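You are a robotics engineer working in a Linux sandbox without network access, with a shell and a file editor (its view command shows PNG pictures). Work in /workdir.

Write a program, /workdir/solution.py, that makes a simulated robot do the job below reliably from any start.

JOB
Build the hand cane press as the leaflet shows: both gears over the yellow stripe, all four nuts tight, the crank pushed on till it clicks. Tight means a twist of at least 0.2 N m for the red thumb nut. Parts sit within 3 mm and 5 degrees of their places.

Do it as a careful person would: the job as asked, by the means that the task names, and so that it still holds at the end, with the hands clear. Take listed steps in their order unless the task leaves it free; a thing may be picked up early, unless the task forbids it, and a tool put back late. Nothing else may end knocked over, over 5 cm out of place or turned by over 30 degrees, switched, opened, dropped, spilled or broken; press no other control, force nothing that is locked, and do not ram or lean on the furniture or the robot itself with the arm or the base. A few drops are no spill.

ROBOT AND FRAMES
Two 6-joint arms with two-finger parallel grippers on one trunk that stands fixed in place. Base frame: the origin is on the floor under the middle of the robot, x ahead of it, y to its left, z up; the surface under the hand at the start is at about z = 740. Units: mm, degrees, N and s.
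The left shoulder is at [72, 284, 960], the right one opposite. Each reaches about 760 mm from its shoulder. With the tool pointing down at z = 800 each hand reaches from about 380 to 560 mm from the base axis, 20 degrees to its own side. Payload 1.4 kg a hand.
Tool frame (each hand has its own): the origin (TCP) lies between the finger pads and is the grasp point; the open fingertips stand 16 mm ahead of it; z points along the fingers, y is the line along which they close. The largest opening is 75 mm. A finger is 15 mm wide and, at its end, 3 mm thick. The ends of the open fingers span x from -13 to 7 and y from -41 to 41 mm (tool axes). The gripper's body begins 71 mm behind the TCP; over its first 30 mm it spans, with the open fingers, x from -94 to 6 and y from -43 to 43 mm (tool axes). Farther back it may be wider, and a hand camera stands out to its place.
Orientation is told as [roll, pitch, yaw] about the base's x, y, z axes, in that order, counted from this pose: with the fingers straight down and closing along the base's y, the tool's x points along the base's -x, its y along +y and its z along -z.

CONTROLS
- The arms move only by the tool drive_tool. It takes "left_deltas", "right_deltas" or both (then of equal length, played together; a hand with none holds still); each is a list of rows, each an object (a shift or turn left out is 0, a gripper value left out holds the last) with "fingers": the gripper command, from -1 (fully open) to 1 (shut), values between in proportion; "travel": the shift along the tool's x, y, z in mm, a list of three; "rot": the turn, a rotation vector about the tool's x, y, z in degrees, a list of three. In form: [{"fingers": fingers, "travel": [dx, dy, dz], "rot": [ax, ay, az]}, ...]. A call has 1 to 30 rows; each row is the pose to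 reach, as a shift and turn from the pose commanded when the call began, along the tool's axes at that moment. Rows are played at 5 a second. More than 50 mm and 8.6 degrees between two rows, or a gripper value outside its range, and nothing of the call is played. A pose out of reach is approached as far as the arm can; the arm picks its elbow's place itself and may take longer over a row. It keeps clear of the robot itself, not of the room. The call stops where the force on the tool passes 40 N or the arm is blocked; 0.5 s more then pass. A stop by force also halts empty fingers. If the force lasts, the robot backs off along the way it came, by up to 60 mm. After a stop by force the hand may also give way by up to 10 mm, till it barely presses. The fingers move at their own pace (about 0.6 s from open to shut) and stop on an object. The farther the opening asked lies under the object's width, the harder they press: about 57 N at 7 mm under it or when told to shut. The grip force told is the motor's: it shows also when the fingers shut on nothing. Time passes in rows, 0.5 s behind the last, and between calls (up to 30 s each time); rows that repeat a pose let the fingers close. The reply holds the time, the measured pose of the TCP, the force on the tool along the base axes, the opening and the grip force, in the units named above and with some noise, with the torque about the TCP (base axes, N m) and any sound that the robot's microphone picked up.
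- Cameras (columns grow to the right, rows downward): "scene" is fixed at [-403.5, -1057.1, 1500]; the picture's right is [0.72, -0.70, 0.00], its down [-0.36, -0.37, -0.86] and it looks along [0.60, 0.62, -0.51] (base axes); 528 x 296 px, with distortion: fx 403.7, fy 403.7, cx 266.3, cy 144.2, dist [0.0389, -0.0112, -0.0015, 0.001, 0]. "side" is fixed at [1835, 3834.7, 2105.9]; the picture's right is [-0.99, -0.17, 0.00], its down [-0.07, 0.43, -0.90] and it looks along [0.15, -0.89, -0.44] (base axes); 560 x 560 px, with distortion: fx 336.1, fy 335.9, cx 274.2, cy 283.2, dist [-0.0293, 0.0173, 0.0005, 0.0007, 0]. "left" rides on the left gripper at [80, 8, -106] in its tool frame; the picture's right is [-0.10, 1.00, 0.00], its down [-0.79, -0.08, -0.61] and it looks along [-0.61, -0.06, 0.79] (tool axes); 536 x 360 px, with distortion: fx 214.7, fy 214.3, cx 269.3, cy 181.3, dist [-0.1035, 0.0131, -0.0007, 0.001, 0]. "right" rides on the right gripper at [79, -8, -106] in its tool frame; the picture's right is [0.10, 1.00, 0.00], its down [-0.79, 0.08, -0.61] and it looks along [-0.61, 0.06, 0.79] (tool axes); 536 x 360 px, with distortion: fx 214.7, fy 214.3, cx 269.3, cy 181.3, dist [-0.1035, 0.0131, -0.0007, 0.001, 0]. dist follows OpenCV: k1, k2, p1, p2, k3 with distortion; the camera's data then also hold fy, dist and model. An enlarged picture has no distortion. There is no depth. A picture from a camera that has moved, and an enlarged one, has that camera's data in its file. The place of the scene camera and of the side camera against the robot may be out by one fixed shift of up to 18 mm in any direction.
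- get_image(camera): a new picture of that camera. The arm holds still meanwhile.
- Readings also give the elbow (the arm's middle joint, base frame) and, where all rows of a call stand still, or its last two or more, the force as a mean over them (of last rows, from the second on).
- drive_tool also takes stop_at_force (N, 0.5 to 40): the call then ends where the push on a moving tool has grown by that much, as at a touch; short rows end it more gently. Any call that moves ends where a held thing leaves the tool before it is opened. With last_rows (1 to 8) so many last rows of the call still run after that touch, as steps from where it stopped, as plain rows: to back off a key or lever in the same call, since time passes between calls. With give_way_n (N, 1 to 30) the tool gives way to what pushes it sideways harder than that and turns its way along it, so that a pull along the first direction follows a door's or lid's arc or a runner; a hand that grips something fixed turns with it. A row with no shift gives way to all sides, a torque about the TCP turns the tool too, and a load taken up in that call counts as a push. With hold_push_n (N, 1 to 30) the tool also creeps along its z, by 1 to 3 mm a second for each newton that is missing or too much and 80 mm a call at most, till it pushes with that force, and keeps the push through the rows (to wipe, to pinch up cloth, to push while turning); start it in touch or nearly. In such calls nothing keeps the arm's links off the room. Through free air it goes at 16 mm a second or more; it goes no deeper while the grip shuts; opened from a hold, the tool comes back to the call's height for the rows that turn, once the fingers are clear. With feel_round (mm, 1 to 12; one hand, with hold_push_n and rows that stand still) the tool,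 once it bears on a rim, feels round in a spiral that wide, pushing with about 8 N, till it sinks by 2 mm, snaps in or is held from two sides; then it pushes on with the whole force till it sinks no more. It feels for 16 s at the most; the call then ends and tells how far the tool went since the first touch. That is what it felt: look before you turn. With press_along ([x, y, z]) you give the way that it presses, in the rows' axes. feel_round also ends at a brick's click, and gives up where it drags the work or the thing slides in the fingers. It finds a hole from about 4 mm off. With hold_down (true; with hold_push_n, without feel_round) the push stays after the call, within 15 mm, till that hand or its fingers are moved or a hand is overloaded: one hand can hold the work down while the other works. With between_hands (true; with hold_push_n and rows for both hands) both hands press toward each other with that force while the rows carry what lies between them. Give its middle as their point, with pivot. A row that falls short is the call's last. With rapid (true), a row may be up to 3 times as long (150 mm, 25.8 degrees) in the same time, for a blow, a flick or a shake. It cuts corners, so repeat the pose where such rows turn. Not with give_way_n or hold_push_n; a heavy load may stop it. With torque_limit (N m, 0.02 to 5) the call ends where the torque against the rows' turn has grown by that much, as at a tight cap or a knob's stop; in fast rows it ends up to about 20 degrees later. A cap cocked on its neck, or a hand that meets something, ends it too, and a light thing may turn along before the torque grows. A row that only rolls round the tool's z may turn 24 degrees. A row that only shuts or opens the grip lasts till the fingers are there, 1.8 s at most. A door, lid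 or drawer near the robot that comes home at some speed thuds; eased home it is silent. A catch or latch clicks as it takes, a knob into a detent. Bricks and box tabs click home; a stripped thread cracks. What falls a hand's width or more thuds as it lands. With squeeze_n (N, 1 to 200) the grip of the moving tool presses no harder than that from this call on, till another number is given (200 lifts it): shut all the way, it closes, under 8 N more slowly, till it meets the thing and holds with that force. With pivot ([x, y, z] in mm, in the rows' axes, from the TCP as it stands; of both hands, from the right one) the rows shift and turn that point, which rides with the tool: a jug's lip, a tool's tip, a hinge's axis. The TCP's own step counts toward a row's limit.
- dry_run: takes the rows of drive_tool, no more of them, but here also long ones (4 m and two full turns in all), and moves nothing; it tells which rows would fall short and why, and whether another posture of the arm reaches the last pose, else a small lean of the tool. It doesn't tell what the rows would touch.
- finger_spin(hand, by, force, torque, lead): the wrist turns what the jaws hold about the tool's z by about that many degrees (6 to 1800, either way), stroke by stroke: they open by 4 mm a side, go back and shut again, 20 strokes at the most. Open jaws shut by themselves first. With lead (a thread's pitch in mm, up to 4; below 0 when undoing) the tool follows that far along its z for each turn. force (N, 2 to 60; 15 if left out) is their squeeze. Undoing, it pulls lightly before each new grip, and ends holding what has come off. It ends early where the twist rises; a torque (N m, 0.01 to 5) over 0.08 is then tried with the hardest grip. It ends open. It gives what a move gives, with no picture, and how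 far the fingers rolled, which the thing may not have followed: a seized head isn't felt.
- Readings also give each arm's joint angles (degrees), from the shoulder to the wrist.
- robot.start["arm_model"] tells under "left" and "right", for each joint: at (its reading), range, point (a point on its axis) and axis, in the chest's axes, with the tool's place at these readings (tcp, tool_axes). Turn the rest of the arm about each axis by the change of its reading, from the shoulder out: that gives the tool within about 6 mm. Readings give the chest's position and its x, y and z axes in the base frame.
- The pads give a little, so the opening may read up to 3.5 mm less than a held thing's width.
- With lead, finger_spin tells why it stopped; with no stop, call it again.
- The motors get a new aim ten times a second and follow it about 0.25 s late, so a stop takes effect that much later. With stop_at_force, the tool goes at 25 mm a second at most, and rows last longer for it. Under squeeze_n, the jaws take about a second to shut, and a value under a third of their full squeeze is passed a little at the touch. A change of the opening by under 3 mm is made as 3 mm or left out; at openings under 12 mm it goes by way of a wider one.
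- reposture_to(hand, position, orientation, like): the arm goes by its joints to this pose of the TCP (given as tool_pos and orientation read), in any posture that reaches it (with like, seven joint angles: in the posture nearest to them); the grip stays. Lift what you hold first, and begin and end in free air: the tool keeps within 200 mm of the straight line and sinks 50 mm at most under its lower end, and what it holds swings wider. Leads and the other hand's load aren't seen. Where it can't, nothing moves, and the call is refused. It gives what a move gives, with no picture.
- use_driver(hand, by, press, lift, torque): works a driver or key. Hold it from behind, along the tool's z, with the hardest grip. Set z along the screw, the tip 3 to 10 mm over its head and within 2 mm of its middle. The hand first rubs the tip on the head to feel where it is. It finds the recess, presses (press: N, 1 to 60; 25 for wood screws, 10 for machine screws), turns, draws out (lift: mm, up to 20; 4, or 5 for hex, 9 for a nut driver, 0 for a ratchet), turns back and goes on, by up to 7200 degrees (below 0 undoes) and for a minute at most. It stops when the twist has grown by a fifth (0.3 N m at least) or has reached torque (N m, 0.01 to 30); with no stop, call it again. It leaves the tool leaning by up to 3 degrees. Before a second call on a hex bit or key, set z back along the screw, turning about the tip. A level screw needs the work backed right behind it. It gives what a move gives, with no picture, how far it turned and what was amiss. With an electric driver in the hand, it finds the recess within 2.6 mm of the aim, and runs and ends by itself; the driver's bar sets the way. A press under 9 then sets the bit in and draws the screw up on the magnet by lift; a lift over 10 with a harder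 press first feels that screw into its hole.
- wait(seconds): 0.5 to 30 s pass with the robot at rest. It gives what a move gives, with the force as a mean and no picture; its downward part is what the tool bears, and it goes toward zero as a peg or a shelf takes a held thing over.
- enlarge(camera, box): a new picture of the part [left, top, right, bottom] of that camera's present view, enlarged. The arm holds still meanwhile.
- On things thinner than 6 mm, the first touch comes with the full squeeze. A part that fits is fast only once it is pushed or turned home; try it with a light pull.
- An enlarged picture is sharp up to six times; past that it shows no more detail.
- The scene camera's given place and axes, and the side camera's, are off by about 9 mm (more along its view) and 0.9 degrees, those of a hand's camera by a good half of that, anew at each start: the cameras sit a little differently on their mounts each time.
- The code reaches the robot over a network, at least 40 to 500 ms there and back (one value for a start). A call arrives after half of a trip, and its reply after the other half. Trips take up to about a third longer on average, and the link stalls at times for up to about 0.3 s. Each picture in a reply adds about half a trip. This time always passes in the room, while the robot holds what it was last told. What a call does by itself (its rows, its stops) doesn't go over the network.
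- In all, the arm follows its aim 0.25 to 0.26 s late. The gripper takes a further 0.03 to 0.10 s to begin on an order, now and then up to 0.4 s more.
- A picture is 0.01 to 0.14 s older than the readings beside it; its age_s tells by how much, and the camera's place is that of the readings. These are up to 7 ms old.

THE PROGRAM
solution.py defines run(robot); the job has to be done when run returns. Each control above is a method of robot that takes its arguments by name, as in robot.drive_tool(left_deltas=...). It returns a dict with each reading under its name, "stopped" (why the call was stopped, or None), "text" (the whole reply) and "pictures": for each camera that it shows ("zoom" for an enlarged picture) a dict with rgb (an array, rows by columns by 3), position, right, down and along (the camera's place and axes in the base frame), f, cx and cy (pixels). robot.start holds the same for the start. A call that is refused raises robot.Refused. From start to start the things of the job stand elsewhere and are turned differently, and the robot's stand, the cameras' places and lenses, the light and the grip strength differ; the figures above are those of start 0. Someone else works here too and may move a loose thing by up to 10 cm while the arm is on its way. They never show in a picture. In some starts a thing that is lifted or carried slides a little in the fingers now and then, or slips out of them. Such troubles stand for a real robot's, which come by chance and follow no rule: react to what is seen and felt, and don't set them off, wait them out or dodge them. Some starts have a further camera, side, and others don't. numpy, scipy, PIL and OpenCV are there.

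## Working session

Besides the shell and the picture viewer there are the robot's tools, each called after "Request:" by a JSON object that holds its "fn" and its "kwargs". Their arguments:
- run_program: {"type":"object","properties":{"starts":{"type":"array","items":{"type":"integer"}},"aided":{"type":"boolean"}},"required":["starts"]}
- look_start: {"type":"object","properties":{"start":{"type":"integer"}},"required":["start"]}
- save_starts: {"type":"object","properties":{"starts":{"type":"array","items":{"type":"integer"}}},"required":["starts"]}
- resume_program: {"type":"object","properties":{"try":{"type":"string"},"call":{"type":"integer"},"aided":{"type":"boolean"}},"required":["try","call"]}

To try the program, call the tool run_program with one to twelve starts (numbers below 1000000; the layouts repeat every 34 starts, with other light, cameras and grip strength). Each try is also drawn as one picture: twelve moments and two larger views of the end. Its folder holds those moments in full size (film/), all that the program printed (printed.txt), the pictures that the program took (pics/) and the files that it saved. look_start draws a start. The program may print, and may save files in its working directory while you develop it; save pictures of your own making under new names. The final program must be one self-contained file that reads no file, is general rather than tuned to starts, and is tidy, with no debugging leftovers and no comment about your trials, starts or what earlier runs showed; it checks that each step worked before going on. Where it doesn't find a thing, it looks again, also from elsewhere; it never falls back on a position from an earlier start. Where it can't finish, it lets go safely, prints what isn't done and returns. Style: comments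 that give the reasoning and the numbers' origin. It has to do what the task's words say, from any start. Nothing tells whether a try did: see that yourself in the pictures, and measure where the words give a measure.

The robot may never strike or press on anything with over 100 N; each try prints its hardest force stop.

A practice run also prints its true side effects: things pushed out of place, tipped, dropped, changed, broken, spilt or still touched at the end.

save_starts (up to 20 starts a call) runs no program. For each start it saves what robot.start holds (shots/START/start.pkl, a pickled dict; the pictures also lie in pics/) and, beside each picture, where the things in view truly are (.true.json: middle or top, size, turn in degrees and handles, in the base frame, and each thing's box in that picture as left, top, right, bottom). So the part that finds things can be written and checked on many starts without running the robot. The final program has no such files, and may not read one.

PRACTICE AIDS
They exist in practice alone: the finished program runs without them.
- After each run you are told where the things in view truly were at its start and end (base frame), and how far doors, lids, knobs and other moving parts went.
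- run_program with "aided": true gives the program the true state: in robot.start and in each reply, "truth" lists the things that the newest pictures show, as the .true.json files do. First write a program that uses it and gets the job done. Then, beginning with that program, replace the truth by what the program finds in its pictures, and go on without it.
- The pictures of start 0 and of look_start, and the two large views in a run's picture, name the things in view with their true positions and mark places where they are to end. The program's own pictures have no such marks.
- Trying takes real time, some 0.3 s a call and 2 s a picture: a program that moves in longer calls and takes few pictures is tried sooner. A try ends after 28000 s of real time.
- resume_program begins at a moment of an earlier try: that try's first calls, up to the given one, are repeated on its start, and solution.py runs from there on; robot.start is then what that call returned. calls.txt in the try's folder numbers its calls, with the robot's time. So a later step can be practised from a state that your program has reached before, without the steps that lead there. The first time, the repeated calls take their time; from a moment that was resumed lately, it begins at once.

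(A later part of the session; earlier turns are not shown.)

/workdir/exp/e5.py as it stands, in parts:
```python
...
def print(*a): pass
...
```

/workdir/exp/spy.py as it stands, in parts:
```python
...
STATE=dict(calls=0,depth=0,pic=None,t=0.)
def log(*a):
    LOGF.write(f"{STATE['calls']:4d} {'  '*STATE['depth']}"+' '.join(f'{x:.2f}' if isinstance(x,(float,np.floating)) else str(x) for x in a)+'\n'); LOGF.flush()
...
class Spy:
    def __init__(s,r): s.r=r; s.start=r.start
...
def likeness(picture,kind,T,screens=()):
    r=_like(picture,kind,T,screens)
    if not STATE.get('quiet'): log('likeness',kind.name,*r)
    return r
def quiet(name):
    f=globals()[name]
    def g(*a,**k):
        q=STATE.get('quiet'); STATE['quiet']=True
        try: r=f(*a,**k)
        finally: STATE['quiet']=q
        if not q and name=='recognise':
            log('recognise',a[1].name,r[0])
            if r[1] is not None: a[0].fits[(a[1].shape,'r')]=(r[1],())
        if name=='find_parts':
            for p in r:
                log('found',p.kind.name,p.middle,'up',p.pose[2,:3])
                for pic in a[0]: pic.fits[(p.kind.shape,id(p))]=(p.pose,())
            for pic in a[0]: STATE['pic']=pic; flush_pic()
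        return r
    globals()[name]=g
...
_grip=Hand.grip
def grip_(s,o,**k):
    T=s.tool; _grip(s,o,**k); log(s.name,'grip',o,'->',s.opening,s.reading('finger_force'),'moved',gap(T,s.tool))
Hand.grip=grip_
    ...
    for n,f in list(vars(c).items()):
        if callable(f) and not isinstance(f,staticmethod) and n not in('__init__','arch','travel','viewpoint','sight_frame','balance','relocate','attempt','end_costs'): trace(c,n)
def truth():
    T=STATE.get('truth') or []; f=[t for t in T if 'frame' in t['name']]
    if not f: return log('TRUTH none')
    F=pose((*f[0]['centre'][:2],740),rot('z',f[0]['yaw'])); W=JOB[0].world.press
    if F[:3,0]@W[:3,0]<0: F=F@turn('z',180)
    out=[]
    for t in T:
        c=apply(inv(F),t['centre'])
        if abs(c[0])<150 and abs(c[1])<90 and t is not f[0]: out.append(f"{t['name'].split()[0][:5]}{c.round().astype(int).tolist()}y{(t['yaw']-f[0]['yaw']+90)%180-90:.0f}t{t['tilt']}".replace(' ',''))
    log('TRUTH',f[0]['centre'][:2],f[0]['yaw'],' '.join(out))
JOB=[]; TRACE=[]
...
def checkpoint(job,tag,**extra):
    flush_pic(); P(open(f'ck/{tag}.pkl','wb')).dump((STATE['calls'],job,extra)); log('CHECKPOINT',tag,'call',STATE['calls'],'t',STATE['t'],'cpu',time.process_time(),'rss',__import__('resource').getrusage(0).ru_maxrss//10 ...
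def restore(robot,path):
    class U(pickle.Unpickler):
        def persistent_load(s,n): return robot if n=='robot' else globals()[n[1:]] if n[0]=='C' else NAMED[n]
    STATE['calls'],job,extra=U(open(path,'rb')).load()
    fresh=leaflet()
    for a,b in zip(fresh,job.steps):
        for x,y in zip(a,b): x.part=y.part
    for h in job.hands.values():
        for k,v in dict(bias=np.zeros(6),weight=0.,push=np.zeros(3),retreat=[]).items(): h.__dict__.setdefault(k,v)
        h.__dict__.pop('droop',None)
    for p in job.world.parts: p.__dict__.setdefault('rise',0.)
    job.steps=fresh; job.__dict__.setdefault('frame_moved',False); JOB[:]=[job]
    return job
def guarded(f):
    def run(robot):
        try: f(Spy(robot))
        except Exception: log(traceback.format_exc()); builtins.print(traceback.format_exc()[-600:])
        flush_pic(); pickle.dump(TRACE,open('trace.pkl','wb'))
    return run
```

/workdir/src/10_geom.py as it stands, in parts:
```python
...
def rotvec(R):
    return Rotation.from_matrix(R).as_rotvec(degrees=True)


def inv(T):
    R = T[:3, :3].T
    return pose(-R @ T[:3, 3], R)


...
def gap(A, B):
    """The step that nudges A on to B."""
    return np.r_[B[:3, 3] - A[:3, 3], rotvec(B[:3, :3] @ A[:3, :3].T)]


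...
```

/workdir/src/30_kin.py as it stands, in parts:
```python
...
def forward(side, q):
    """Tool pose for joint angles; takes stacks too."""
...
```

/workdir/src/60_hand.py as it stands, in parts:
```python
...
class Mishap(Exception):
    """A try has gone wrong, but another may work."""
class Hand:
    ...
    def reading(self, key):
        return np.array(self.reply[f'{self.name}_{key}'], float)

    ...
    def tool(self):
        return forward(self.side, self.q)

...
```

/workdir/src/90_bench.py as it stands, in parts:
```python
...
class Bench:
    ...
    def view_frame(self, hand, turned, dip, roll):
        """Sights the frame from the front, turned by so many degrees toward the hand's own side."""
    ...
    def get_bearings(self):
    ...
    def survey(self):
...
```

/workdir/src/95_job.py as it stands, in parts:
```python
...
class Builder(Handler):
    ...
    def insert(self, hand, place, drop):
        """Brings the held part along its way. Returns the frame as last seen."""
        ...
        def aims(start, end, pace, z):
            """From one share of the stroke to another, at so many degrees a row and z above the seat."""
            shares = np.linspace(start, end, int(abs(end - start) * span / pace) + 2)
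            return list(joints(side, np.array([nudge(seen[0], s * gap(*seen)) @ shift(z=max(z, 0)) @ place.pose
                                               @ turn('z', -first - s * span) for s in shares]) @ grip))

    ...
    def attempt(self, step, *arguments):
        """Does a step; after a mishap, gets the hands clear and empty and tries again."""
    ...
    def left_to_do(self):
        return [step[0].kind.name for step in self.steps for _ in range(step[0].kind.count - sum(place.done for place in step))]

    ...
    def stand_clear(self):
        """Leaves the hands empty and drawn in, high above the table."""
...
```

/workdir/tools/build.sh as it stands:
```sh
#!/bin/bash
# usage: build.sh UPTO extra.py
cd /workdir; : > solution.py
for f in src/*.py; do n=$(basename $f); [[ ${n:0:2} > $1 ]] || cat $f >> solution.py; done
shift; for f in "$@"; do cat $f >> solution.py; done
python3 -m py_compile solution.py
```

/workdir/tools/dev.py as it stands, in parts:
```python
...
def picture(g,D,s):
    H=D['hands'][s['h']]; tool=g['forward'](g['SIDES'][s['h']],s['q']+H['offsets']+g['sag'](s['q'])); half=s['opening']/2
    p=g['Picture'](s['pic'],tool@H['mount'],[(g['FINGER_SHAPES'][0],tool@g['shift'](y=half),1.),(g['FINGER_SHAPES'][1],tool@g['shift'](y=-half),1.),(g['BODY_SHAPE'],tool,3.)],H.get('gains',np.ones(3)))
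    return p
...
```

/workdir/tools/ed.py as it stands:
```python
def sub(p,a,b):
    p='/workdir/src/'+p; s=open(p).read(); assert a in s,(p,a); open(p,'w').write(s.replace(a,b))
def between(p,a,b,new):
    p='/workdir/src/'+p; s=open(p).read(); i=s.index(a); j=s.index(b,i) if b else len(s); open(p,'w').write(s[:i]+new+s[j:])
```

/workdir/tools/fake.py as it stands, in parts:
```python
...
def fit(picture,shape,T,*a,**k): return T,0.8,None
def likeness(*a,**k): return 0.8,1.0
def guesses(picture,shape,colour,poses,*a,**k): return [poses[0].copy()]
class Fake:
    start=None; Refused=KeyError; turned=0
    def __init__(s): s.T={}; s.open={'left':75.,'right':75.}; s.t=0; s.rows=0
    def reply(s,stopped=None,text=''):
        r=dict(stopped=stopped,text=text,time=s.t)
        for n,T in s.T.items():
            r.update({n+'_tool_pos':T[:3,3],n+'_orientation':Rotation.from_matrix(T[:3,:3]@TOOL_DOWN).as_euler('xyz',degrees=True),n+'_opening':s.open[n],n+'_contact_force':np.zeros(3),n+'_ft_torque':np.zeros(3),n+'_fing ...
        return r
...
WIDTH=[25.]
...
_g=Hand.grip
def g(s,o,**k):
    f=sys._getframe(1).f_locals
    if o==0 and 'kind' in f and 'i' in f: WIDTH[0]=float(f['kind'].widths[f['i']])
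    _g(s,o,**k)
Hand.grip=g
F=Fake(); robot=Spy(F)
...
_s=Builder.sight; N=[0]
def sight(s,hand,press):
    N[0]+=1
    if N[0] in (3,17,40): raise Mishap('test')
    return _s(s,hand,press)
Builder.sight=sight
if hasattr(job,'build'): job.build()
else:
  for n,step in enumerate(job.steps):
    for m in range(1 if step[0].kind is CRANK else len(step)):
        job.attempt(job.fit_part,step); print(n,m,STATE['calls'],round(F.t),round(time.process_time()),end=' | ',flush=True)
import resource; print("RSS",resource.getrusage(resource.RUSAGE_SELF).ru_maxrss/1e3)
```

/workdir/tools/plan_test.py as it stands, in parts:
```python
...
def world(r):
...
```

```bash
cd /workdir && cat src/40_models.py src/70_kinds.py src/80_grips.py
```

```text
# ----------------------------------------------------------------------------
# The kit. Sizes were measured in enlarged pictures of the parts.
# Press axes: origin under the middle of the base, x along the rollers to the
# crank, y away from the feed side, z up. Each part's axes are those of the
# press when it is in its place, with the origin in its middle.
# ----------------------------------------------------------------------------
TABLE_Z = 740.0
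BOARD = 8.0           # thickness of the two boards that the parts lie on
CRADLE = 4.7          # a roller's cradles hold its gear this high above the board
CHEEK_X = 64.0        # middle of a cheek
STUD_Y, STUD_TOP, POST_TOP = 30.0, 181.5, 153.0
PIN_Y, PIN_TOP, PIER_TOP = -59.2, 103.7, 86.9
FLOOR_TOP, WALL_TOP = 14.4, 43.5


def face_circle(axis, place, radius, middle, facing, sides=16):
    return prism(axis, [place], circle(radius, middle, sides)), np.eye(3)['xyz'.index(axis)] * facing


def frame_shape():
    x = (CHEEK_X - 7.7, CHEEK_X + 7.7)
    post = prism('x', x, [(16.3, WALL_TOP), (41.7, WALL_TOP), (41.7, POST_TOP), (20.3, POST_TOP), (16.3, POST_TOP - 4)])
    stud = lathe('z', [(POST_TOP, 3.7), (STUD_TOP - 0.7, 3.7), (STUD_TOP, 3.2)], (CHEEK_X, STUD_Y), 16)
    pin = lathe('z', [(PIER_TOP, 3.7), (PIN_TOP - 3.9, 3.7), (PIN_TOP, 2)], (CHEEK_X, PIN_Y), 16)
    wall = prism('x', x, [(-71.9, FLOOR_TOP), (72.4, FLOOR_TOP), (57.8, WALL_TOP), (-71.9, WALL_TOP)])
    pier = box(x, (-71.9, -41.7), (WALL_TOP, PIER_TOP))
    gusset = prism('x', x, [(41.7, WALL_TOP), (57.8, WALL_TOP), (41.7, 88.9)])
    cheek = mirrored([post, stud], 'y') + [pin, wall, pier, gusset]
    rails = mirrored([box((-30.4, 30.4), (28.2, 34), (FLOOR_TOP, 16.8))], 'y')
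    stripe = prism('z', [FLOOR_TOP], [(-96.2, -75), (-77.6, -75), (-77.6, 75), (-96.2, 75)])
    shape = Shape(mirrored(cheek, 'x') + rails + [box((-99.3, 99.3), (-77.5, 77.5), (2.3, FLOOR_TOP))], [(stripe, UP)], 3.0)
    x, y, z = shape.points.T
    shape.plain = (z < np.where(y < -50, PIER_TOP, POST_TOP) + 0.1) & (x > -75)      # not steel, not the stripe
    return shape


def block_shape(half, saddle_up, saddle_down):
    """A web between the posts with a flange on each face, and half-round saddles for the shafts."""
    a = np.radians([0, 22.5, 45, 67.5, 90])
    ys, depths = [*(7.5 * np.sin(a)), 15.3], [*(7.5 * np.cos(a)), 0]
    slices = [prism('x', (-12.6, 12.6), [(ys[k], z) for k in (i, i + 1) for z in
                                        (half - saddle_up * depths[k], saddle_down * depths[k] - half)])
              for i in range(5)]
    return Shape(mirrored(slices + mirrored([box((8.7, 12.6), (15.3, 19.9), (-half, half))], 'x'), 'y'), pitch=1.0)


def bridge_shape():
    """Its long edges say nothing of where it ends, so the holes get many samples."""
    holes = [face_circle('z', 6.8 * s, 5, (0, STUD_Y * t), s, 40) for s in (1, -1) for t in (1, -1)]
    return Shape([box((-11, 11), (-43.9, 43.9), (-6.8, 6.8))], holes, 2.2, shiny=True)


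def nut_shape():
    """A red body with twelve ribs on a brass boss. Its distance is told from its size, so the ribs count."""
    rib = np.array([(12.2, -3.27), (13.5, 0), (12.2, 3.27)])
    ribs = [prism('z', (-4, 8), np.vstack([rib, -rib])) @ rot('z', a) for a in range(0, 180, 30)]
    shape = Shape(ribs + [lathe('z', [(-8, 7.8), (-4, 7.8)], sides=24)], [face_circle('z', 8 * s, 4.1, (0, 0), s) for s in (1, -1)], 1.0)
    shape.plain = shape.points[:, 2] > -4.1
    shape.sharp &= np.abs(shape.tangents[:, 2]) < 0.5      # the ribs are shaded as if round
    return shape


def feed_shape():
    holes = [face_circle('z', z, 5, (CHEEK_X * t, 0), s) for s, z in ((1, -7.4), (-1, -12)) for t in (1, -1)]
    fins = mirrored([box((18.1, 23.8), (-15.3, 15.3), (-7.4, 11.3))], 'x')
    return Shape([box((-74, 74), (-15.3, 15.3), (-12, -7.4))] + fins, holes, 1.5)


def pan_shape():
    def wall(low, high):
        return np.array([(*p, -13.3) for p in low] + [(*p, 13.3) for p in high])
    side = wall(itertools.product((-52.8, 52.8), (26.2, 27.3)), itertools.product((-54, 54), (27.3, 28.4)))
    end = wall(itertools.product((51.7, 52.8), (-27.3, 27.3)), itertools.product((52.9, 54), (-28.4, 28.4)))
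    return Shape(mirrored([side], 'y') + mirrored([end], 'x') + [box((-52.8, 52.8), (-27.3, 27.3), (-13.3, -12))], pitch=1.5, shiny=True)


def strainer_shape():
    feet = mirrored(mirrored([box((38, 42), (14, 18), (-10.5, -3.5))], 'x'), 'y')
    return Shape([box((-49, 49), (-24, 24), (-3.5, -2)), box((-20, 20), (-1.5, 1.5), (-2, 10.6))] + feet, pitch=1.5)


def roller_shape(end):
    """The gear's teeth and the body's flutes show as smooth outlines of about these radii."""
    return Shape([lathe('x', [(-92, 27.3), (-80, 27.3)], sides=32), lathe('x', [(-50.3, 24.3), (50.3, 24.3)], sides=32),
                  lathe('x', [(-94, 6.7), (end - 1, 6.7), (end, 6)], sides=16)])


def crank_shape():
    """The origin is the mouth of the socket; the arm hangs down."""
    end = (0, -73.3)
    return Shape([lathe('x', [(0, 11.7), (1, 12.7), (23.3, 12.7), (24.3, 11.7)], sides=24),
                  box((1.6, 7.3), (-7.8, 7.8), (end[1], 0)), lathe('x', [(1.3, 10.2), (8.2, 10.2)], end),
                  lathe('x', [(8.2, 7.8), (22, 10.2), (56.2, 10.2), (58.9, 6)], end)],
                 [face_circle('x', 0, 8.4, (0, 0), -1)], 1.5)


# One finger in tool axes, from its inner face: z, lowest x, highest x, thickness at these two, set-back.
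FINGER = np.array([(13.3, -5.1, 6.1, 1.0, 2.5, 0), (3.7, -14.2, 6.2, 1.1, 4.2, 0), (-13.7, -28.4, 6.7, 5.5, 7.2, 0.7),
                   (-32.7, -44.1, 7.2, 12.1, 14.7, 1.8), (-50.7, -64.5, 6.3, 21.5, 23.4, 1.5), (-64.7, -95, 6.9, 25.6, 28, 0.9)])


def finger_pieces(opening):
    cuts = [np.array([(lo, back, z), (hi, back, z), (hi, t_hi, z), (lo, t_lo, z)]) + (0, opening / 2, 0)
            for z, lo, hi, t_lo, t_hi, back in FINGER]
    return [np.vstack(cuts[i:i + 2]) for i in range(len(cuts) - 1)]


# ----------------------------------------------------------------------------
# The kinds of part: how they look, how they may lie, and how to hold them
# ----------------------------------------------------------------------------
X_AXIS, Y_AXIS = np.eye(3)[:2]
HALF_TURN = [np.eye(4), turn('z', 180)]
ANY_SIDE_UP = HALF_TURN + [turn('x', 180), turn('y', 180)]


def all_round(axis):
    return [turn(axis, a) for a in range(0, 360, 15)]


class Kind:
    """weight: in N. sure: a likeness that only a true fit reaches. twins: the turns that leave the part as it was.
    ups: its directions that point up when it rests flat."""

    def __init__(self, name, count, weight, shape, colour, sure, twins, ups, leans=True):
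        self.name, self.count, self.weight, self.shape, self.colour = name, count, weight, shape, colour
        self.sure, self.twins, self.leans = sure, np.array(twins), leans
        self.rests = [least_turn(np.array(up) + 1e-6, UP) for up in ups]
        self.flat = self.distinct([rot('z', a) @ R for R in self.rests for a in range(0, 360, 6)], 4)
        self.tilted = None

    def distinct(self, turns, degrees):
        """Thins out a list of turns, so that no two, twins counted, lie closer than so many degrees."""
        kept = turns[0][None]
        for R in turns[1:]:
            traces = (R @ self.twins[:, :3, :3]).reshape(-1, 9) @ kept.reshape(-1, 9).T
            if traces.max() < 1 + 2 * np.cos(np.radians(degrees + 7.5 * (len(self.twins) > 4))):
                kept = np.concatenate([kept, R[None]])
        return kept

    def any_way(self):
        """Turns that cover all the ways in which it might lean."""
        if self.tilted is None:
            slim = self.shape.radius > 45      # a long part leans by little, but its heading matters more
            leans = [rot('x', a) @ rot('y', b) for a in (-16, 0, 16) for b in (-8, 0, 8)]
            turns = ([R @ lean for R in self.flat for lean in leans] if slim else
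                     list(Rotation.random(3000, random_state=0).as_matrix()))
            self.tilted = self.distinct(turns, 6 if slim else 15)
        return self.tilted

    def lowest(self, R):
        """The height of its lowest point above its origin, for a turn or a stack of them."""
        return (R[..., 2, :] @ self.shape.corners.T).min(-1)


PAN = Kind('pan', 1, 0.6, pan_shape(), 'grey', 0.73, HALF_TURN, [UP, Y_AXIS])
STRAINER = Kind('strainer', 1, 0.5, strainer_shape(), 'grey', 0.74, HALF_TURN, [UP], False)
BRASS = Kind('brass block', 2, 1.7, block_shape(13.8, 1, 0), 'brass', 0.68, HALF_TURN, [UP, -UP, X_AXIS, Y_AXIS])
WHITE = Kind('white block', 2, 0.5, block_shape(26.8, 1, 1), 'white', 0.69, ANY_SIDE_UP, [UP, X_AXIS, Y_AXIS])
BLACK = Kind('black block', 2, 0.3, block_shape(12.8, 0, 1), 'dark', 0.72, HALF_TURN, [UP, -UP, X_AXIS, Y_AXIS])
SHORT = Kind('short roller', 1, 5.0, roller_shape(78), 'grey or dark', 0.6, all_round('x'), [UP], False)
LONG = Kind('long roller', 1, 5.3, roller_shape(103), 'grey or dark', 0.6, all_round('x'), [UP], False)
BRIDGE = Kind('bridge', 2, 0.7, bridge_shape(), 'grey', 0.74, ANY_SIDE_UP, [UP, X_AXIS], False)
NUT = Kind('nut', 4, 0.2, nut_shape(), 'red', 0.72, all_round('z'), [UP, -UP, X_AXIS])
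FEED = Kind('feed plate', 1, 0.3, feed_shape(), 'yellow', 0.62, HALF_TURN, [UP, -UP, Y_AXIS])
CRANK = Kind('crank', 1, 1.0, crank_shape(), 'green or red', 0.58, [np.eye(4)], [X_AXIS, Y_AXIS, -Y_AXIS])
# How many to look for, the plainest to see first. Both rollers are sought as short ones and told apart later.
SOUGHT = {kind: kind.count + (kind is SHORT) for kind in (FEED, CRANK, NUT, BRASS, SHORT, PAN, STRAINER, WHITE, BRIDGE, BLACK)}
ROLLERS, BLOCKS = (SHORT, LONG), (BRASS, WHITE, BLACK)
FRAME = frame_shape()


# ----------------------------------------------------------------------------
# The room that a hand takes up, the grips on each kind of part, and the parts' places
# ----------------------------------------------------------------------------
PLAY = 5.0        # room between each open finger and the part
AMPLE = 8.0       # more clearance than this makes no difference


def hand_samples():
    """Points on one finger, and on the rest of the hand, each with the margin it needs as a fourth column."""
    tip = prism('z', [16], [(-6, 0), (6, 0), (6, 3), (-6, 3)])      # the fingertips stand 16 mm ahead of the TCP
    first, *others = finger_pieces(0)
    end, root = Shape([np.vstack([tip, first]), others[0]], pitch=4), Shape(others[1:], pitch=9)
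    finger = [np.vstack([s.points[s.sharp], s.skin]) for s in (end, root)]
    finger = np.vstack([np.c_[p, np.full(len(p), margin)] for p, margin in zip(finger, (0.5, 1.5))])
    body = Shape([box((-91, 4), (-40, 40), (-98, -70))], pitch=9)
    rack = box(np.linspace(-91, 3, 12), np.linspace(-36, 36, 9), [-69])      # close enough together to meet a stud
    rest = [(np.vstack([body.points, body.skin, rack]), 5), (lathe('z', [(z, 22) for z in range(-110, -200, -15)], (-44, 0), 10), 12),
            (np.linspace((-20, 0, -124), (80, 0, -116), 12), 8), ([(86, y, -114) for y in (-8, 8)], 14)]      # wrist, camera
    return finger, np.vstack([np.c_[p, np.full(len(p), margin)] for p, margin in rest])


FINGER_SAMPLES, BODY_SAMPLES = hand_samples()
HAND_SAMPLES = np.vstack([FINGER_SAMPLES, FINGER_SAMPLES * (1, -1, 1, 1), BODY_SAMPLES]).astype(np.float32)
HAND_OPENS = np.repeat(np.float32([0.5, -0.5, 0]), [len(FINGER_SAMPLES), len(FINGER_SAMPLES), len(BODY_SAMPLES)])
# A few of its outermost points, for a quick test against the table.
HAND_CORNERS = np.insert(np.vstack([prism('y', (-5, 5), [(7, 17), (-7, 17), (-15.5, 4), (96, -114)]),
                                    box((-96, 8), (-44, 44), (-102, -66))]), 3, 1, axis=1)


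def hand_points(tools, openings):
    tools = np.asarray(tools, np.float32)
    points = HAND_SAMPLES[:, :3] @ tools[:, :3, :3].transpose(0, 2, 1) + tools[:, None, :3, 3]
    return points + (np.float32(openings).reshape(-1, 1) * HAND_OPENS)[..., None] * tools[:, None, :3, 1]


def room(points, margins, solids):
    """For each row of points, the least distance to the solids less the points' margins, at most AMPLE."""
    out = np.full(len(points), AMPLE)
    reach = AMPLE + margins
    for shape, T in solids:
        corners = apply(T, shape.probes)
        rows, columns = np.nonzero(points[..., 2] - reach < corners[:, 2].max())
        near = points[rows, columns]
        for k in (0, 1):
            keep = np.abs(near[:, k] - corners[:, k].mean()) < np.ptp(corners[:, k]) / 2 + reach[columns]
            rows, columns, near = rows[keep], columns[keep], near[keep]
        for i in range(0, len(rows), 20000):
            part = slice(i, i + 20000)
            np.minimum.at(out, rows[part], shape.distance(apply(inv(T), near[part])) - margins[columns[part]])
    return out


def pinches(point, across, down, width, angles, backs, cost=0.0):
    """Grips that close along across, at point. The fingers point along down, turned about across by each
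    of the angles; the TCP stays so many mm (backs) short of the point. Each is (tool pose, width, cost)."""
    for a, (rank, back), side in itertools.product(angles, enumerate(backs), (1, -1)):
        y, z = side * np.array(across), from_rotvec(np.array(across) * a) @ down
        yield pose(point - back * z, np.array([np.cross(y, z), y, z]).T), width, cost + 0.6 * rank


def give_grips(kind, *families):
    """Keeps the grips that differ and in which only the pads touch the part. kind.grips[i, j] is grip i on twin j."""
    tools, widths, costs = [np.array(a) for a in zip(*itertools.chain(*families))]
    free = room(hand_points(tools, widths + 4), HAND_SAMPLES[:, 3], [(kind.shape, np.eye(4))]) > 0
    kept = []
    for i in np.flatnonzero(free):
        if not kept or np.abs((kind.twins @ tools[i])[:, None] - tools[kept]).max((2, 3)).min() > 0.01:
            kept.append(i)
    kind.grips, kind.widths, kind.grip_costs = kind.twins @ tools[kept][:, None], widths[kept], costs[kept]


def block_grips(half):
    """Across the faces, as it goes between the posts; or across a flange, to stand it up.

    To tip it over, the hand leans one way for taking it and the other way for setting it down; with
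    its body toward the table, it can lean by little more than 35 degrees.
    """
    return (pinches((0, 0, half - 10), X_AXIS, -UP, 25, range(-180, 180, 10), (2, 6, 10, 14)),
            pinches((10.6, 0, half - 13.8), Y_AXIS, -X_AXIS, 40, range(-105, 106, 15), (0, 4), 2),
            *[pinches((9, 0, z), Y_AXIS, -X_AXIS, 40, np.arange(-65, 66, 5), (4, 8), 3) for z in (half - 6, 6 - half)])


def roller_grips():
    """Across the body. The gear draws the centre of weight some 10 mm its way."""
    return [pinches((x, 0, 0), Y_AXIS, -UP, 49, range(-50, 51, 10), (2,), ((x + 10) / 25) ** 2) for x in range(-40, 41, 10)]


for block, half in ((BRASS, 13.8), (WHITE, 26.8), (BLACK, 12.8)):
    give_grips(block, *block_grips(half))
for roller in ROLLERS:
    give_grips(roller, *roller_grips())
give_grips(NUT, pinches((0, 0, 3), Y_AXIS, -UP, 26, range(-180, 180, 10), (6, 8)))
give_grips(BRIDGE, *[pinches((0, y, 3), X_AXIS, -UP, 22, range(-70, 71, 10), (6, 8.5, 11), y / 10) for y in (0, 15)])
give_grips(FEED, pinches((0, 0, 3), X_AXIS, -UP, 48, range(-70, 71, 10), (5, 7.5)),
           pinches((21, 0, 0), Y_AXIS, -UP, 31, range(-180, 180, 15), (3, 6), 2))
give_grips(PAN, *[pinches((x, 0, 2), Y_AXIS, -UP, 56, range(-50, 51, 10), (5, 8), (x / 35) ** 2) for x in range(0, 45, 4)])
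give_grips(STRAINER, pinches((0, 0, 7), X_AXIS, -UP, 40, range(-60, 61, 10), (8.5, 11)),
           pinches((0, 0, 7), Y_AXIS, -UP, 3, range(-50, 51, 10), (8.5, 11), 1))
give_grips(CRANK, *[pinches((x, 0, 0), rot('x', a) @ Y_AXIS, -X_AXIS, 25, range(-120, 121, 15), [back], x / 3 - 5)
                    for a in range(0, 180, 30) for x, back in ((15, 4), (18, 6), (19, 9))],
           pinches((12, 0, 0), X_AXIS, -UP, 24, range(-150, 151, 15), (3, 6), 3),
           *[pinches((36, 0, -73), a, -X_AXIS, 20, range(-135, 136, 15), (5, 8), 4) for a in (Y_AXIS, UP)])


class Place:
    """Where a part belongs, in press axes. way: the offsets from there along which it comes in, the farthest
    first; the hand looks and corrects at those listed in stations. drop: how far it may slide down by itself.
    lean: by how many degrees it is tipped about x at each offset, and spin: by how many for good."""

    def __init__(self, kind, where, way, stations, drop=0.0, lean=(), spin=0):
        self.kind, self.pose, self.stations, self.drop = kind, pose(where, rot('x', spin)), stations, drop
        self.way = [pose(np.add(where, offset), rot('x', spin + a)) for offset, a in itertools.zip_longest(way, lean, fillvalue=0)]
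        self.part, self.done = None, False


def from_above(kind, where, mouths, drop=0.0):
    """mouths: the heights of its underside at which to look; it starts clear of the studs."""
    foot = where[2] + kind.lowest(np.eye(3))
    return Place(kind, where, [(0, 0, z - foot) for z in (STUD_TOP + 22, *mouths)], range(1, len(mouths) + 1), drop)


def leaflet():
    """The leaflet's steps in their order, each a list of places. The heights stack up from the parts' sizes."""
    sides, mouth = (CHEEK_X, -CHEEK_X), POST_TOP + 6
    return [[Place(PAN, (0, 0, FLOOR_TOP + 13.6), [(0, -85, 156), (0, 0, 152), (0, 0, 75), (0, 0, 14)], [1, 2], 3, (12, 12))],
            [from_above(STRAINER, (0, 0, FLOOR_TOP + 14), (mouth + 4, FLOOR_TOP + 35, FLOOR_TOP + 8), 3)],
            [from_above(BRASS, (x, 0, WALL_TOP + 15), (mouth,), 60) for x in sides],
            [from_above(SHORT, (0, 0, WALL_TOP + 29.5), (mouth, WALL_TOP + 32), 3)],
            [from_above(WHITE, (x, 0, WALL_TOP + 56), (mouth,), 30) for x in sides],
            [from_above(LONG, (0, 0, WALL_TOP + 83), (mouth, WALL_TOP + 86), 3)],
            [from_above(BLACK, (x, 0, WALL_TOP + 96), (mouth,), 22) for x in sides],
            [from_above(BRIDGE, (x, 0, POST_TOP + 7.5), (STUD_TOP + 5,), 3) for x in sides],
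            [from_above(NUT, (x, y, POST_TOP + 22), (STUD_TOP + 4,)) for y in (STUD_Y, -STUD_Y) for x in sides],
            [Place(FEED, (0, PIN_Y, PIER_TOP + 12.5), [(0, -35, 110), (0, -35, 30), (0, -2, 23)], [2], 3)],
            # The roller turns, so one of these will do for the crank; best with its arm hanging down.
            [Place(CRANK, (86, 0, WALL_TOP + 83), [(45, 0, 40), (45, 0, 0), (23, 0, 0)], [2], spin=a) for a in range(-90, 121, 30)]]
```

```bash
cd /workdir && cat src/85_plan.py; cat tools/off.py tools/sum.py tools/lg.sh tools/tile.py tools/ovs.py; grep -n "def best_fit" -A28 src/75_find.py
```

```text
# ----------------------------------------------------------------------------
# Planning: which hand takes a part how, and where it is put down on the way
# ----------------------------------------------------------------------------
HOVER = 60.0      # above a grip, the fingertips then clear the tallest loose part
CRADLES = Shape(mirrored([box((56, 68), (-18, 18), (-32, 0))], 'x'), pitch=10)
# Turns of the tool about the middle of the pads; one that lowers a finger may go with drawing back by 3 mm.
SKEWS = np.array([shift(z=7 - back) @ turn(axis, a) @ shift(z=-7) for axis, a, back in
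                  [('z', 0, 0), ('z', 15, 0), ('z', -15, 0), *itertools.product('x', (12, -12, 24, -24), (0, 3))]])


def strain(room):
    """The cost of a posture with so many degrees left to the joints' limits."""
    return np.where(room > 4, (np.maximum(14 - room, 0) / 5) ** 2, np.inf)


def tightness(clearance):
    return np.where(clearance > 0, 4 * (1 - clearance / AMPLE) ** 2, np.inf)


def lifted(tools, mm):
    """Tool poses raised by so many mm, in the plane of the pads so that they slide off what they held."""
    out = np.array(tools)
    y = out[..., :3, 1]
    out[..., :3, 3] += mm * unit(UP - y[..., 2:] * y)
    return out


class World:
    """What is known to lie where."""

    def __init__(self, hands):
        self.hands, self.press, self.ground, self.parts, self.fixtures = hands, None, None, [], []
        self.missed = []      # (side, tool pose) of the grips that came to nothing

    def solids(self, *without, press=None):
        press = self.press if press is None else press
        return ([(FRAME, press)] + self.fixtures +
                [(p.kind.shape, press @ p.pose if p.fitted else p.pose) for p in self.parts if p not in without])

    def screens(self, part, press=None):
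        """What may hide a part from a camera."""
        return [(shape, T, 1.0) for shape, T in self.solids(part, press=press) if shape is not CRADLES]

    def hovering(self, kind, T):
        """How far a part at pose T would be above its rest on the table, a board or cradles."""
        if np.all(np.abs(apply(inv(self.press) @ T, kind.shape.middle)[:2]) < FRAME.probes[-1, :2]):
            return 0.0      # it lies in the press, at whatever height it shows
        corners = apply(T, kind.shape.corners)
        return (corners[:, 2] - self.ground.height(corners)).min() - CRADLE * (kind in ROLLERS)

    def clearance(self, side, tools, openings, solids, load=None, spare=0.0):
        """Of the hand and forearm at each tool pose, and of the points (tool axes) of what it holds.

        It is reckoned up to AMPLE + spare.
        """
        q = joints(side, tools)
        reach, height = wrist_point(q)
        wrist = shoulder(side) + rot('z', q[:, 0])[..., 0] * (reach[:, None] + 20) + UP * height[:, None]
        knuckle = tools[:, :3, 3] - HAND * tools[:, :3, 2] - TCP_OFF_AXIS * tools[:, :3, 0]
        points, margins = [hand_points(tools, openings), np.stack([wrist, knuckle], 1)], [HAND_SAMPLES[:, 3], [48, 48]]
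        if load is not None:
            points.append(load @ tools[:, :3, :3].transpose(0, 2, 1) + tools[:, None, :3, 3])
            margins.append(np.full(len(load), 3))
        points, margins = np.concatenate(points, 1).astype(np.float32), np.concatenate(margins)
        out = room(points, margins + spare, solids) + spare
        rows, columns = np.nonzero(points[..., 2] - margins < TABLE_Z + BOARD + AMPLE + spare)
        low = points[rows, columns]
        # A fingertip that brushes the table does no harm, so less room is wanted there.
        np.minimum.at(out, rows, 3 * (low[:, 2] - margins[columns] - self.ground.height(low)))
        # The robot's trunk ends about 175 mm ahead of its axis and 925 mm up.
        out = np.minimum(out, (np.maximum(points[..., 0] - 175, points[..., 2] - 925) - margins).min(1))
        # The leaflet leans back by about a third of its height.
        some = points[:, ::7]
        return np.minimum(out, (25 + 0.35 * (some[..., 2] - TABLE_Z) - self.ground.beyond(some)).min(1))

    def reach_costs(self, side, tools, level=TABLE_Z):
        """The cost of each of these tool poses above a bare top at that level."""
        cost = np.full(tools.shape[:-2], np.inf)
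        down = (tools[..., 2, 2] < -0.15) & (np.abs(tools[..., 2, 1]) < 0.9) & ((tools[..., 2, :] @ HAND_CORNERS.T).min(-1) > level)
        tools, slack = tools[down], self.hands[side].slack
        cost[down] = strain(np.minimum(slack(tools), slack(lifted(tools, HOVER)))) + (1 + tools[:, 2, 2]) ** 2 * 4
        return cost

    def table_costs(self, side, kind, tools, solids, wanted=True):
        """As reach_costs for the wanted ones of a kind's grips, with the solids and the table in the way."""
        cost = np.where(np.reshape(wanted, (-1, 1)), self.reach_costs(side, tools), np.inf)
        for mm in (0, 25, HOVER):
            i, j = np.nonzero(cost < np.inf)
            if len(i):
                tight = tightness(self.clearance(side, lifted(tools[i, j], mm), kind.widths[i] + 2 * PLAY, solids))
                cost[i, j] += tight if mm == 0 else 0.2 * tight
        for tool in [T for other, T in self.missed if other == side]:
            cost += 8 * ((norm(tools[..., :3, 3] - tool[:3, 3]) < 30) & ((tools[..., :3, :3] * tool[:3, :3]).sum((-1, -2)) > 2.7))
        return cost

    def pick_costs(self, side, part, later=None, without=None):
        """The cost of each grip on a part where it lies, and the tool's poses for them.

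        later: what each grip will cost afterward. Unless a good one fits square, the fingers may
        also close askew; the part then rights itself between the pads.
        """
        kind, wanted = part.kind, True if later is None else later < np.inf
        tools = part.pose @ kind.grips
        cost = self.table_costs(side, kind, tools, self.solids(part, without), wanted)
        if later is not None and (cost.min(1) + later).min() <= later.min() + 12:
            return cost, tools
        wanted = wanted & (cost.min(1) == np.inf)
        costs = [cost] + [self.table_costs(side, kind, tools @ skew, self.solids(without), wanted) + 6 + norm(gap(np.eye(4), skew)) / 3
                          for skew in SKEWS[1:]]
        return np.min(costs, axis=0), tools @ SKEWS[np.argmin(costs, axis=0)]

    def place_costs(self, side, place, press, hand=None):
        """The cost of each grip for fitting a part, and how far above its place the hand has to let go.

        Given a hand that holds it already, only that grip is judged, and by 3 mm and degrees more kindly.
        """
        kind, solids = place.kind, [(FRAME, press)] + [(p.kind.shape, press @ p.pose) for p in self.parts if p.fitted]
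        grips, widths, grace = (kind.grips, kind.widths, 0) if hand is None else (inv(hand.held)[None, None], np.array([hand.width]), 3)
        corners = [*place.way, place.pose]
        poses = corners[:1] + [T for a, b in zip(corners, corners[1:]) for T in line(a, b, 5 if place.drop > 10 else 15, 5)]
        cost = np.zeros(grips.shape[:2])
        drop, going = np.full(cost.shape, np.inf), np.ones(cost.shape, bool)
        if kind is CRANK:    # it is pushed on by its hub; the farther the wrist is off the shaft's line, the more it bends
            going = (norm(grips[..., 1:3, 3]) < 10 + 2 * grace) & (np.abs(grips[..., 0, 1]) < 0.5)
            cost = (norm((grips @ (-TCP_OFF_AXIS, 0, -HAND, 1))[..., 1:3]) / 60) ** 2 + angle(place.pose[:3, 2], UP) / 15
        for T in poses:
            i, j = np.nonzero(going)
            tools, offset = press @ T @ grips[i, j], T[:3, 3] - place.pose[:3, 3]
            here = strain(self.hands[side].slack(tools) + grace) + np.where(tools[:, 2, 2] < 0.1 + 0.05 * grace, 0, np.inf)
            ok = here < np.inf
            if ok.any():
                here[ok] += tightness(self.clearance(side, tools[ok], widths[i[ok]] + 7, solids) + 0.5 + grace)
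            ok = here < (np.where(norm(offset) < place.drop, 2 + cost[i, j], np.inf) if place.drop > 10 else np.inf)
            going[i, j] = ok
            cost[i[ok], j[ok]], drop[i[ok], j[ok]] = np.maximum(cost[i, j], here)[ok], norm(offset)
        if kind is NUT:      # the camera has to see its top from well above, and held upright it doesn't swivel
            sight_line = unit((grips @ self.hands[side].mount[:, 3])[..., :3])
            cost = cost + 8 * (1 + grips[..., 2, 2]) + (np.maximum(angle(sight_line, UP) - 45, 0) / 12) ** 2
        return np.where(drop <= place.drop + 0.1 + grace, cost + drop / 15, np.inf), drop

    def strokes(self, side, place, grip):
        """For every 5 degrees that a grip on a nut is turned clockwise, how much farther the hand can turn from there."""
        tools = self.press @ place.pose @ turn('z', -np.arange(0, 360, 5)) @ grip
        free = (self.hands[side].slack(tools) > 5) & (self.hands[side].slack(shift(z=35) @ tools) > 1)
        if free.any():
            free[free] = self.clearance(side, shift(z=3) @ tools[free], 42, self.solids(place.part)) > 0
        # A step must also be a short one for the wrist, which can't pass from one end of its roll to the other.
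        q = joints(side, tools)
        free &= np.roll(free, -1) & (np.abs(np.roll(q, -1, axis=0) - q).max(1) < 20)
        return 5 * np.cumprod([np.roll(free, -k) for k in range(46)], axis=0).sum(0)

    def resting_places(self, kind, solids):
        """Spots well inside the table's edge that are clear of the solids.

        Returns for each spot the poses in which a part could rest there, and their costs.
        """
        ground, radius = self.ground, kind.shape.radius
        spots = ground.cells[::5, ::5].reshape(-1, 3).copy()
        spots = spots[(ground.within(ground.table, spots) > min(radius, 45) + 15) & (ground.beyond(spots) < -radius)]
        spots[:, 2] = ground.height(spots)
        clear = np.min([shape.distance(apply(inv(T), spots + (0, 0, z))) for shape, T in solids for z in (5, 25)], axis=0) - radius
        cost = (np.maximum(55 - clear, 0) / 20) ** 2 + (norm(spots[:, :2] - (400, 0)) / 250) ** 2
        cost += 25 * (np.abs(ground.on_board(spots)) < min(radius, 55) + 3)      # on a board's edge it would lean
        best = []
        for k in np.argsort(cost):
            if (clear[k] > 6 or not best) and len(best) < 18 and all(norm(spots[k] - spots[best]) > 48):
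                best.append(k)
        rests = kind.flat[::1 if len(kind.twins) > 4 else 3]
        poses = np.array([[pose(spot - R @ kind.shape.middle * (1, 1, 0) - UP * kind.lowest(R), R) for R in rests] for spot in spots[best]])
        return poses, cost[best, None] + 3 * (1 - (poses[..., None, :, :] @ kind.twins)[..., 2, 2].max(-1))

    def stopover(self, part, starts, ends, keep_out=()):
        """Where to put a part down so that a hand can take it to its place from there.

        starts and ends: for each side, the costs of the grips for taking it now and for fitting it.
        Returns (cost, side, pose, that side's grip costs there), or None.
        """
        kind, solids = part.kind, self.solids(part) + list(keep_out)
        poses, extra = self.resting_places(kind, solids)
        reach = {side: np.vstack([self.reach_costs(side, some[:, None, None] @ kind.grips, some[0, 2, 3] + kind.lowest(some[0, :3, :3])).min(-1)
                                  for some in poses]) for side in starts}
        spots, poses, extra = np.indices(extra.shape)[0].ravel(), poses.reshape(-1, 4, 4), extra.ravel()
        first, last = [{side: cost.min(1) + kind.grip_costs for side, cost in costs.items()} for costs in (starts, ends)]

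        def cheapest(costs, there):
            return np.min([(costs[side] + there[side]).min(-1) for side in there], axis=0)

        def total(there):
            return cheapest(first, there) + np.minimum(cheapest(last, there), 80)

        # A grip that won't do for fitting it may still do for carrying it on to a second stop.
        onward = extra + cheapest(last, reach)
        last = {side: np.minimum(last[side], 25 + kind.grip_costs + (reach[side] + onward[:, None]).min(0)) for side in reach}
        bounds = extra + total(reach)
        best, tried = (np.inf,), np.zeros(spots[-1] + 1)
        for k in np.argsort(bounds):
            if bounds[k] > best[0] - 3 or tried.sum() >= 30 and best[0] < np.inf:
                break
            if tried[spots[k]] < (4 if best[0] < np.inf else 10):
                tried[spots[k]] += 1
                wanted = {side: (first[side] < np.inf) | (last[side] + reach[side][k] < bounds[k] + 8) for side in starts}
                there = {side: self.table_costs(side, kind, poses[k] @ kind.grips, solids, wanted[side]) for side in starts}
                cost = extra[k] + total({side: there[side].min(1) for side in there})
                if cost < best[0]:
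                    side = min(there, key=lambda side: (first[side] + there[side].min(1)).min())
                    best = (cost, side, poses[k], there[side])
        return best if best[0] < np.inf else None


# offline: load sources + spy's restore
import sys; sys.path.insert(0,'/workdir/tools')
from dev import *
def offline(g):
    load_src('99',g); os.makedirs('/tmp/off',exist_ok=True); os.chdir('/tmp/off'); exec(open('/workdir/exp/spy.py').read(),g)
import sys,re,glob
for d in sorted(glob.glob(f'/workdir/runs/{sys.argv[1]}_*'),key=lambda d:int(d.split('start')[1])):
    out=[];ev=[]
    for l in open(d+'/log.txt'):
        w=l.split()
        if len(w)<2: continue
        if w[1]=='CHECKPOINT':
            s=''; last=None;n=0
            for e in ev+[None]:
                if e==last: n+=1
                else:
                    if last: s+=last+(str(n) if n>1 else '')+' '
                    last,n=e,1
            out.append(f"{w[2]}@{w[0]}"+(f"[{s.strip()}]" if s else '')); ev=[]; tail=' '.join(w[7:])
        elif w[1]=='MISHAP': ev.append('M:'+('slip' if 'slipped' in l else 'slid' if 'slid' in l else 'nogo' if 'not go' in l else 'frame' if 'frame' in l else w[-1]))
        elif w[1]=='UNFINISHED': ev.append('UNF:'+w[2])
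        elif w[1]=='take' and w[2]=='->' and w[3]=='None': ev.append('miss')
        elif w[1]=='inspect' and w[2]=='->' and w[3]=='False': ev.append('gone')
        elif w[1]=='put_down' and w[2]!='->': ev.append('put')
        elif w[1]=='drag' and w[2]!='->': ev.append('drag')
        elif w[1]=='advance' and w[2]=='->' and w[3]=='False': ev.append('snag')
        elif w[1]=='REFUSED' or w[0].startswith('Traceback'): ev.append('CRASH')
        elif 'heard' in l: ev.append(l.split('heard:')[1].split()[0].strip(','))
    print(d.split('_')[-1],' '.join(out),ev,tail)
#!/bin/bash
# lg.sh RUN from to [grep -v pattern] [width]
awk -v a=$2 -v b=$3 '$1>=a && $1<=b' /workdir/runs/$1/log.txt | grep -vE "${4:-@@@}" | sed 's/  */ /g; s/\[ /[/g; s/ \]/]/g' | cut -c1-${5:-150}
import sys,cv2,numpy as np
ims=[]
for f in sys.argv[1:]:
    im=cv2.resize(cv2.imread(f),(530,390)); cv2.putText(im,f.split('/')[-1][:-4],(5,22),0,.7,(255,0,255),2); ims.append(im)
while len(ims)%3: ims.append(ims[0]*0)
cv2.imwrite('/workdir/view/a.png',np.vstack([np.hstack(ims[i:i+3]) for i in range(0,len(ims),3)]))
import sys,glob; sys.path.insert(0,'/workdir/tools')
from dev import *
r=sys.argv[1]; sel=[]
for a in sys.argv[2:]:
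    s,ns=a.split(':')
    for n in ns.split(','):
        lo,hi=(n.split('-')*2)[:2] if '-' not in n else n.split('-')
        sel+=[(f'{s}:{int(f[-8:-4])}',f) for f in sorted(glob.glob(f'/workdir/runs/{r}_start{s}/ov/*.jpg')) if int(lo)<=int(f[-8:-4])<=int(hi)]
nx=1 if len(sel)==1 else 2 if len(sel)<=4 else 3 if len(sel)<=9 else 4; w={1:900,2:640,3:480,4:400}[nx]
mont([cv2.imread(f)[...,::-1] for _,f in sel],nx,w=w,h=w*2//3,flip=False,labels=[n for n,_ in sel])
59:def best_fit(picture, kind, starts, stiffness, mm, screens=()):
60-    """The best (outline likeness, share in view, pose) that these starting poses lead to, by colour or without it."""
61-    found = []
62-    for T in starts:
63-        per_mm = picture.scale(apply(T, kind.shape.middle))
64-        plain = fit(picture, kind.shape, T, stiffness, np.geomspace(max(mm * per_mm, 4), 3, 4).astype(int), None, screens, None, 200)[0]
65-        for other in (refine(picture, kind, T, stiffness, mm, screens), plain):
66-            found.append((*outline_likeness(picture, kind, other, screens), other))
67-    return max(found, key=lambda entry: entry[0])
68-
69-
70-def recognise(picture, kind, pixel, screens=()):
71-    """The best (likeness, pose) for a part of this kind that lies on the table at about this pixel."""
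72-    shape, best = kind.shape, (0.0, None)
73-    foot = TABLE_Z + BOARD + (CRADLE if kind in ROLLERS else -2)      # rollers lie in cradles; a few parts are off the boards
74-    for leaning in (False, True)[:1 + kind.leans]:
75-        turns = kind.any_way() if leaning else kind.flat
76-        middles = turns @ shape.middle
77-        poses = np.tile(np.eye(4), (len(turns), 1, 1))
78-        poses[:, :3, :3] = turns
79-        poses[:, :3, 3] = picture.on_level(np.tile(pixel, (len(turns), 1)), foot - kind.lowest(turns) + middles[:, 2]) - middles
80-        for T in guesses(picture, shape, kind.colour, poses, 0.5, 8 if leaning else 4, 0.08):
81-            T[:3, 3] += (picture.eye - T[:3, 3]) * (foot - kind.lowest(T[:3, :3]) - T[2, 3]) / (picture.eye - T[:3, 3])[2]
82-            T = refine(picture, kind, T, springs((10, 10, 3), 10 if leaning else (0.6, 0.6, 10)), 0.1 * shape.radius + 2, screens)
83-            score, share = likeness(picture, kind, T, screens)
84-            # Most parts lie flat and the right way up; a part that is mostly hidden proves little.
85-            score *= min(1, 0.1 + share) * (1 - 0.04 * leaning - 0.08 * ramp((T @ kind.twins)[:, 2, 2].max(), 0.7, -0.5))
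86-            score *= 1 - 0.5 * ramp(abs(T[2, 3] + kind.lowest(T[:3, :3]) - foot), 10, 25)
87-            if score > best[0]:
```

```bash
cd /workdir && cat tools/ed.py && python3 - <<'E'
import sys; sys.path.insert(0,'tools')
from ed import *
f='exp/spy.py'
sub(f,"def quiet(name):","""_best=best_fit
def best_fit(picture,kind,starts,stiffness,mm,screens=()):
    q=STATE.get('quiet'); STATE['quiet']=True
    try: r=_best(picture,kind,starts,stiffness,mm,screens)
    finally: STATE['quiet']=q
    if not q and hasattr(picture,'fits'):
        key=(kind.shape,tuple(np.round(r[2][:3,3]/40)))
        picture.scores=getattr(picture,'scores',{})
        if r[0]>picture.scores.get(key,-1): picture.scores[key]=r[0]; picture.fits[key]=(r[2],screens)
        log('best',kind.name,r[0],r[1],gap(starts[0],r[2]))
    return r
def _mishap(s,*a):
    Exception.__init__(s,*a); log('MISHAP',*a)
Mishap.__init__=_mishap
def quiet(name):""")
sub(f,"def grip_(s,o,**k):\n    T=s.tool; _grip(s,o,**k);","def grip_(s,o,*a,**k):\n    T=s.tool; _grip(s,o,*a,**k);")
sub(f,"'relocate','attempt','end_costs'","'relocate','attempt','end_costs','fit_frame','build','left_to_do','check_way'")
sub(f,"def truth():","""def held_log(name):
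    f=getattr(Builder,name)
    def g(s,hand,*a,**k):
        r=None
        try: r=f(s,hand,*a,**k); return r
        finally:
            if hand.part:
                press=r if isinstance(r,np.ndarray) else a[1] if name=='push_on' else None
                if press is not None:
                    T=inv(press)@hand.tool@hand.held; log('HELD',name,T[:3,3],rotvec(T[:3,:3]),'F',hand.reading('contact_force'))
    setattr(Builder,name,g)
for n in ('insert','push_on','line_up'): held_log(n)
def truth():""")
sub(f,"""        for x,y in zip(a,b): x.part=y.part
""","""        for x,y in zip(a,b): x.part=y.part; x.done=getattr(y,'done',y.part is not None)
""")
sub(f,"retreat=[])","retreat=[],clicked=False)")
sub(f,"job.steps=fresh;","job.world.hands=job.hands; job.world.__dict__.setdefault('missed',[]); job.__dict__.setdefault('doubts',[]); job.steps=fresh;")
sub(f,"def guarded(f):","""_play=Hand.play
def play_(s,aims,*a,**k):
    r=_play(s,aims,*a,**k)
    if STATE.get('where') in('screw_down','tighten'): log('play',len(aims),k,r,'M',s.reading('ft_torque').round(2).tolist(),'F',s.reading('contact_force'),'lag',gap(s.tool,forward(s.side,aims[-1])))
    return r
Hand.play=play_
def guarded(f):""")
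open('exp/r1.py','w').write('''SKIP=set()
@guarded
def run(robot):
    job=Builder(robot); JOB[:]=[job]
    job.get_bearings(); job.survey(); checkpoint(job,'survey')
    job.attempt(job.draw_near,job.end_costs); checkpoint(job,'near')
    failed=set()
    for n in ORDER:
        step=job.steps[n]
        for m in range(step[0].kind.count):
            if failed & {2,3,4,5} and n in (3,4,5,6,10) or 7 in failed and n==8: continue
            try: job.attempt(job.fit_one,step)
            except Unfinished as e: log('UNFINISHED',e); failed.add(n)
            truth(); checkpoint(job,f's{n}_{m}')
    job.stand_clear()
    job.view_frame(job.hands[-1],60,45,0); truth()
    job.view_frame(job.hands[1],20,50,0); truth()
    print('failed',failed,'doubts',job.doubts)
''')
f='tools/fake.py'
sub(f,"def likeness(*a,**k): return 0.8,1.0","def likeness(*a,**k): return 0.8,1.0\noutline_likeness=likeness\ndef best_fit(p,k,starts,*a,**kk): return 0.9,1.0,starts[0].copy()\nHand.touches=lambda *a: True")
sub(f,"n+'_ft_torque':np.zeros(3)","n+'_ft_torque':np.array([0,0,.5*(np.random.rand()<.3)])")
sub(f,"def g(s,o,**k):","def g(s,o,*a,**k):")
sub(f,"    _g(s,o,**k)","    elif o==0: WIDTH[0]=25.\n    _g(s,o,*a,**k)")
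sub(f,"def sight(s,hand,press):","def sight(s,hand,press,*a):")
sub(f,"return _s(s,hand,press)","return _s(s,hand,press,*a)")
between(f,"if hasattr(job,'build')","import resource","""for n,step in enumerate(job.steps):
    for m in range(step[0].kind.count):
        job.attempt(job.fit_one,step); print(n,m,STATE['calls'],round(F.t),round(time.process_time()),end=' | ',flush=True)
job.stand_clear(); print(job.left_to_do())
""")
E
tools/build.sh 99 && tail -12 tools/fake.py && time python3 tools/fake.py 2>&1 | tail -20
```

```text
def sub(p,a,b):
    p='/workdir/src/'+p; s=open(p).read(); assert a in s,(p,a); open(p,'w').write(s.replace(a,b))
def between(p,a,b,new):
    p='/workdir/src/'+p; s=open(p).read(); i=s.index(a); j=s.index(b,i) if b else len(s); open(p,'w').write(s[:i]+new+s[j:])
_s=Builder.sight; N=[0]
def sight(s,hand,press):
    N[0]+=1
    if N[0] in (3,17,40): raise Mishap('test')
    return _s(s,hand,press)
Builder.sight=sight
if hasattr(job,'build'): job.build()
else:
  for n,step in enumerate(job.steps):
    for m in range(1 if step[0].kind is CRANK else len(step)):
        job.attempt(job.fit_part,step); print(n,m,STATE['calls'],round(F.t),round(time.process_time()),end=' | ',flush=True)
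import resource; print("RSS",resource.getrusage(resource.RUSAGE_SELF).ru_maxrss/1e3)
Traceback (most recent call last):
  File "/workdir/tools/fake.py", line 58, in <module>
    if hasattr(job,'build'): job.build()
                             ~~~~~~~~~^^
  File "<string>", line 77, in g
  File "/workdir/src/95_job.py", line 322, in build
    self.get_bearings()
    ~~~~~~~~~~~~~~~~~^^
  File "<string>", line 77, in g
  File "/workdir/src/90_bench.py", line 132, in get_bearings
    hand.resync()
    ~~~~~~~~~~~^^
  File "/workdir/src/60_hand.py", line 196, in resync
    self.take(self.robot.reposture_to(hand=self.name, position=T[:3, 3].tolist(), orientation=angles.tolist()), T)
              ^^^^^^^^^^^^^^^^^^^^^^^
  File "<string>", line 13, in __getattr__
AttributeError: 'Fake' object has no attribute 'reposture_to'Traceback (most recent call last):
  File "<stdin>", line 4, in <module>
  File "/workdir/tools/ed.py", line 2, in sub
    p='/workdir/src/'+p; s=open(p).read(); assert a in s,(p,a); open(p,'w').write(s.replace(a,b))
                           ~~~~^^^
FileNotFoundError: [Errno 2] No such file or directory: '/workdir/src/exp/spy.py'

real	0m1.449s
user	0m1.173s
sys	0m0.149s
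```

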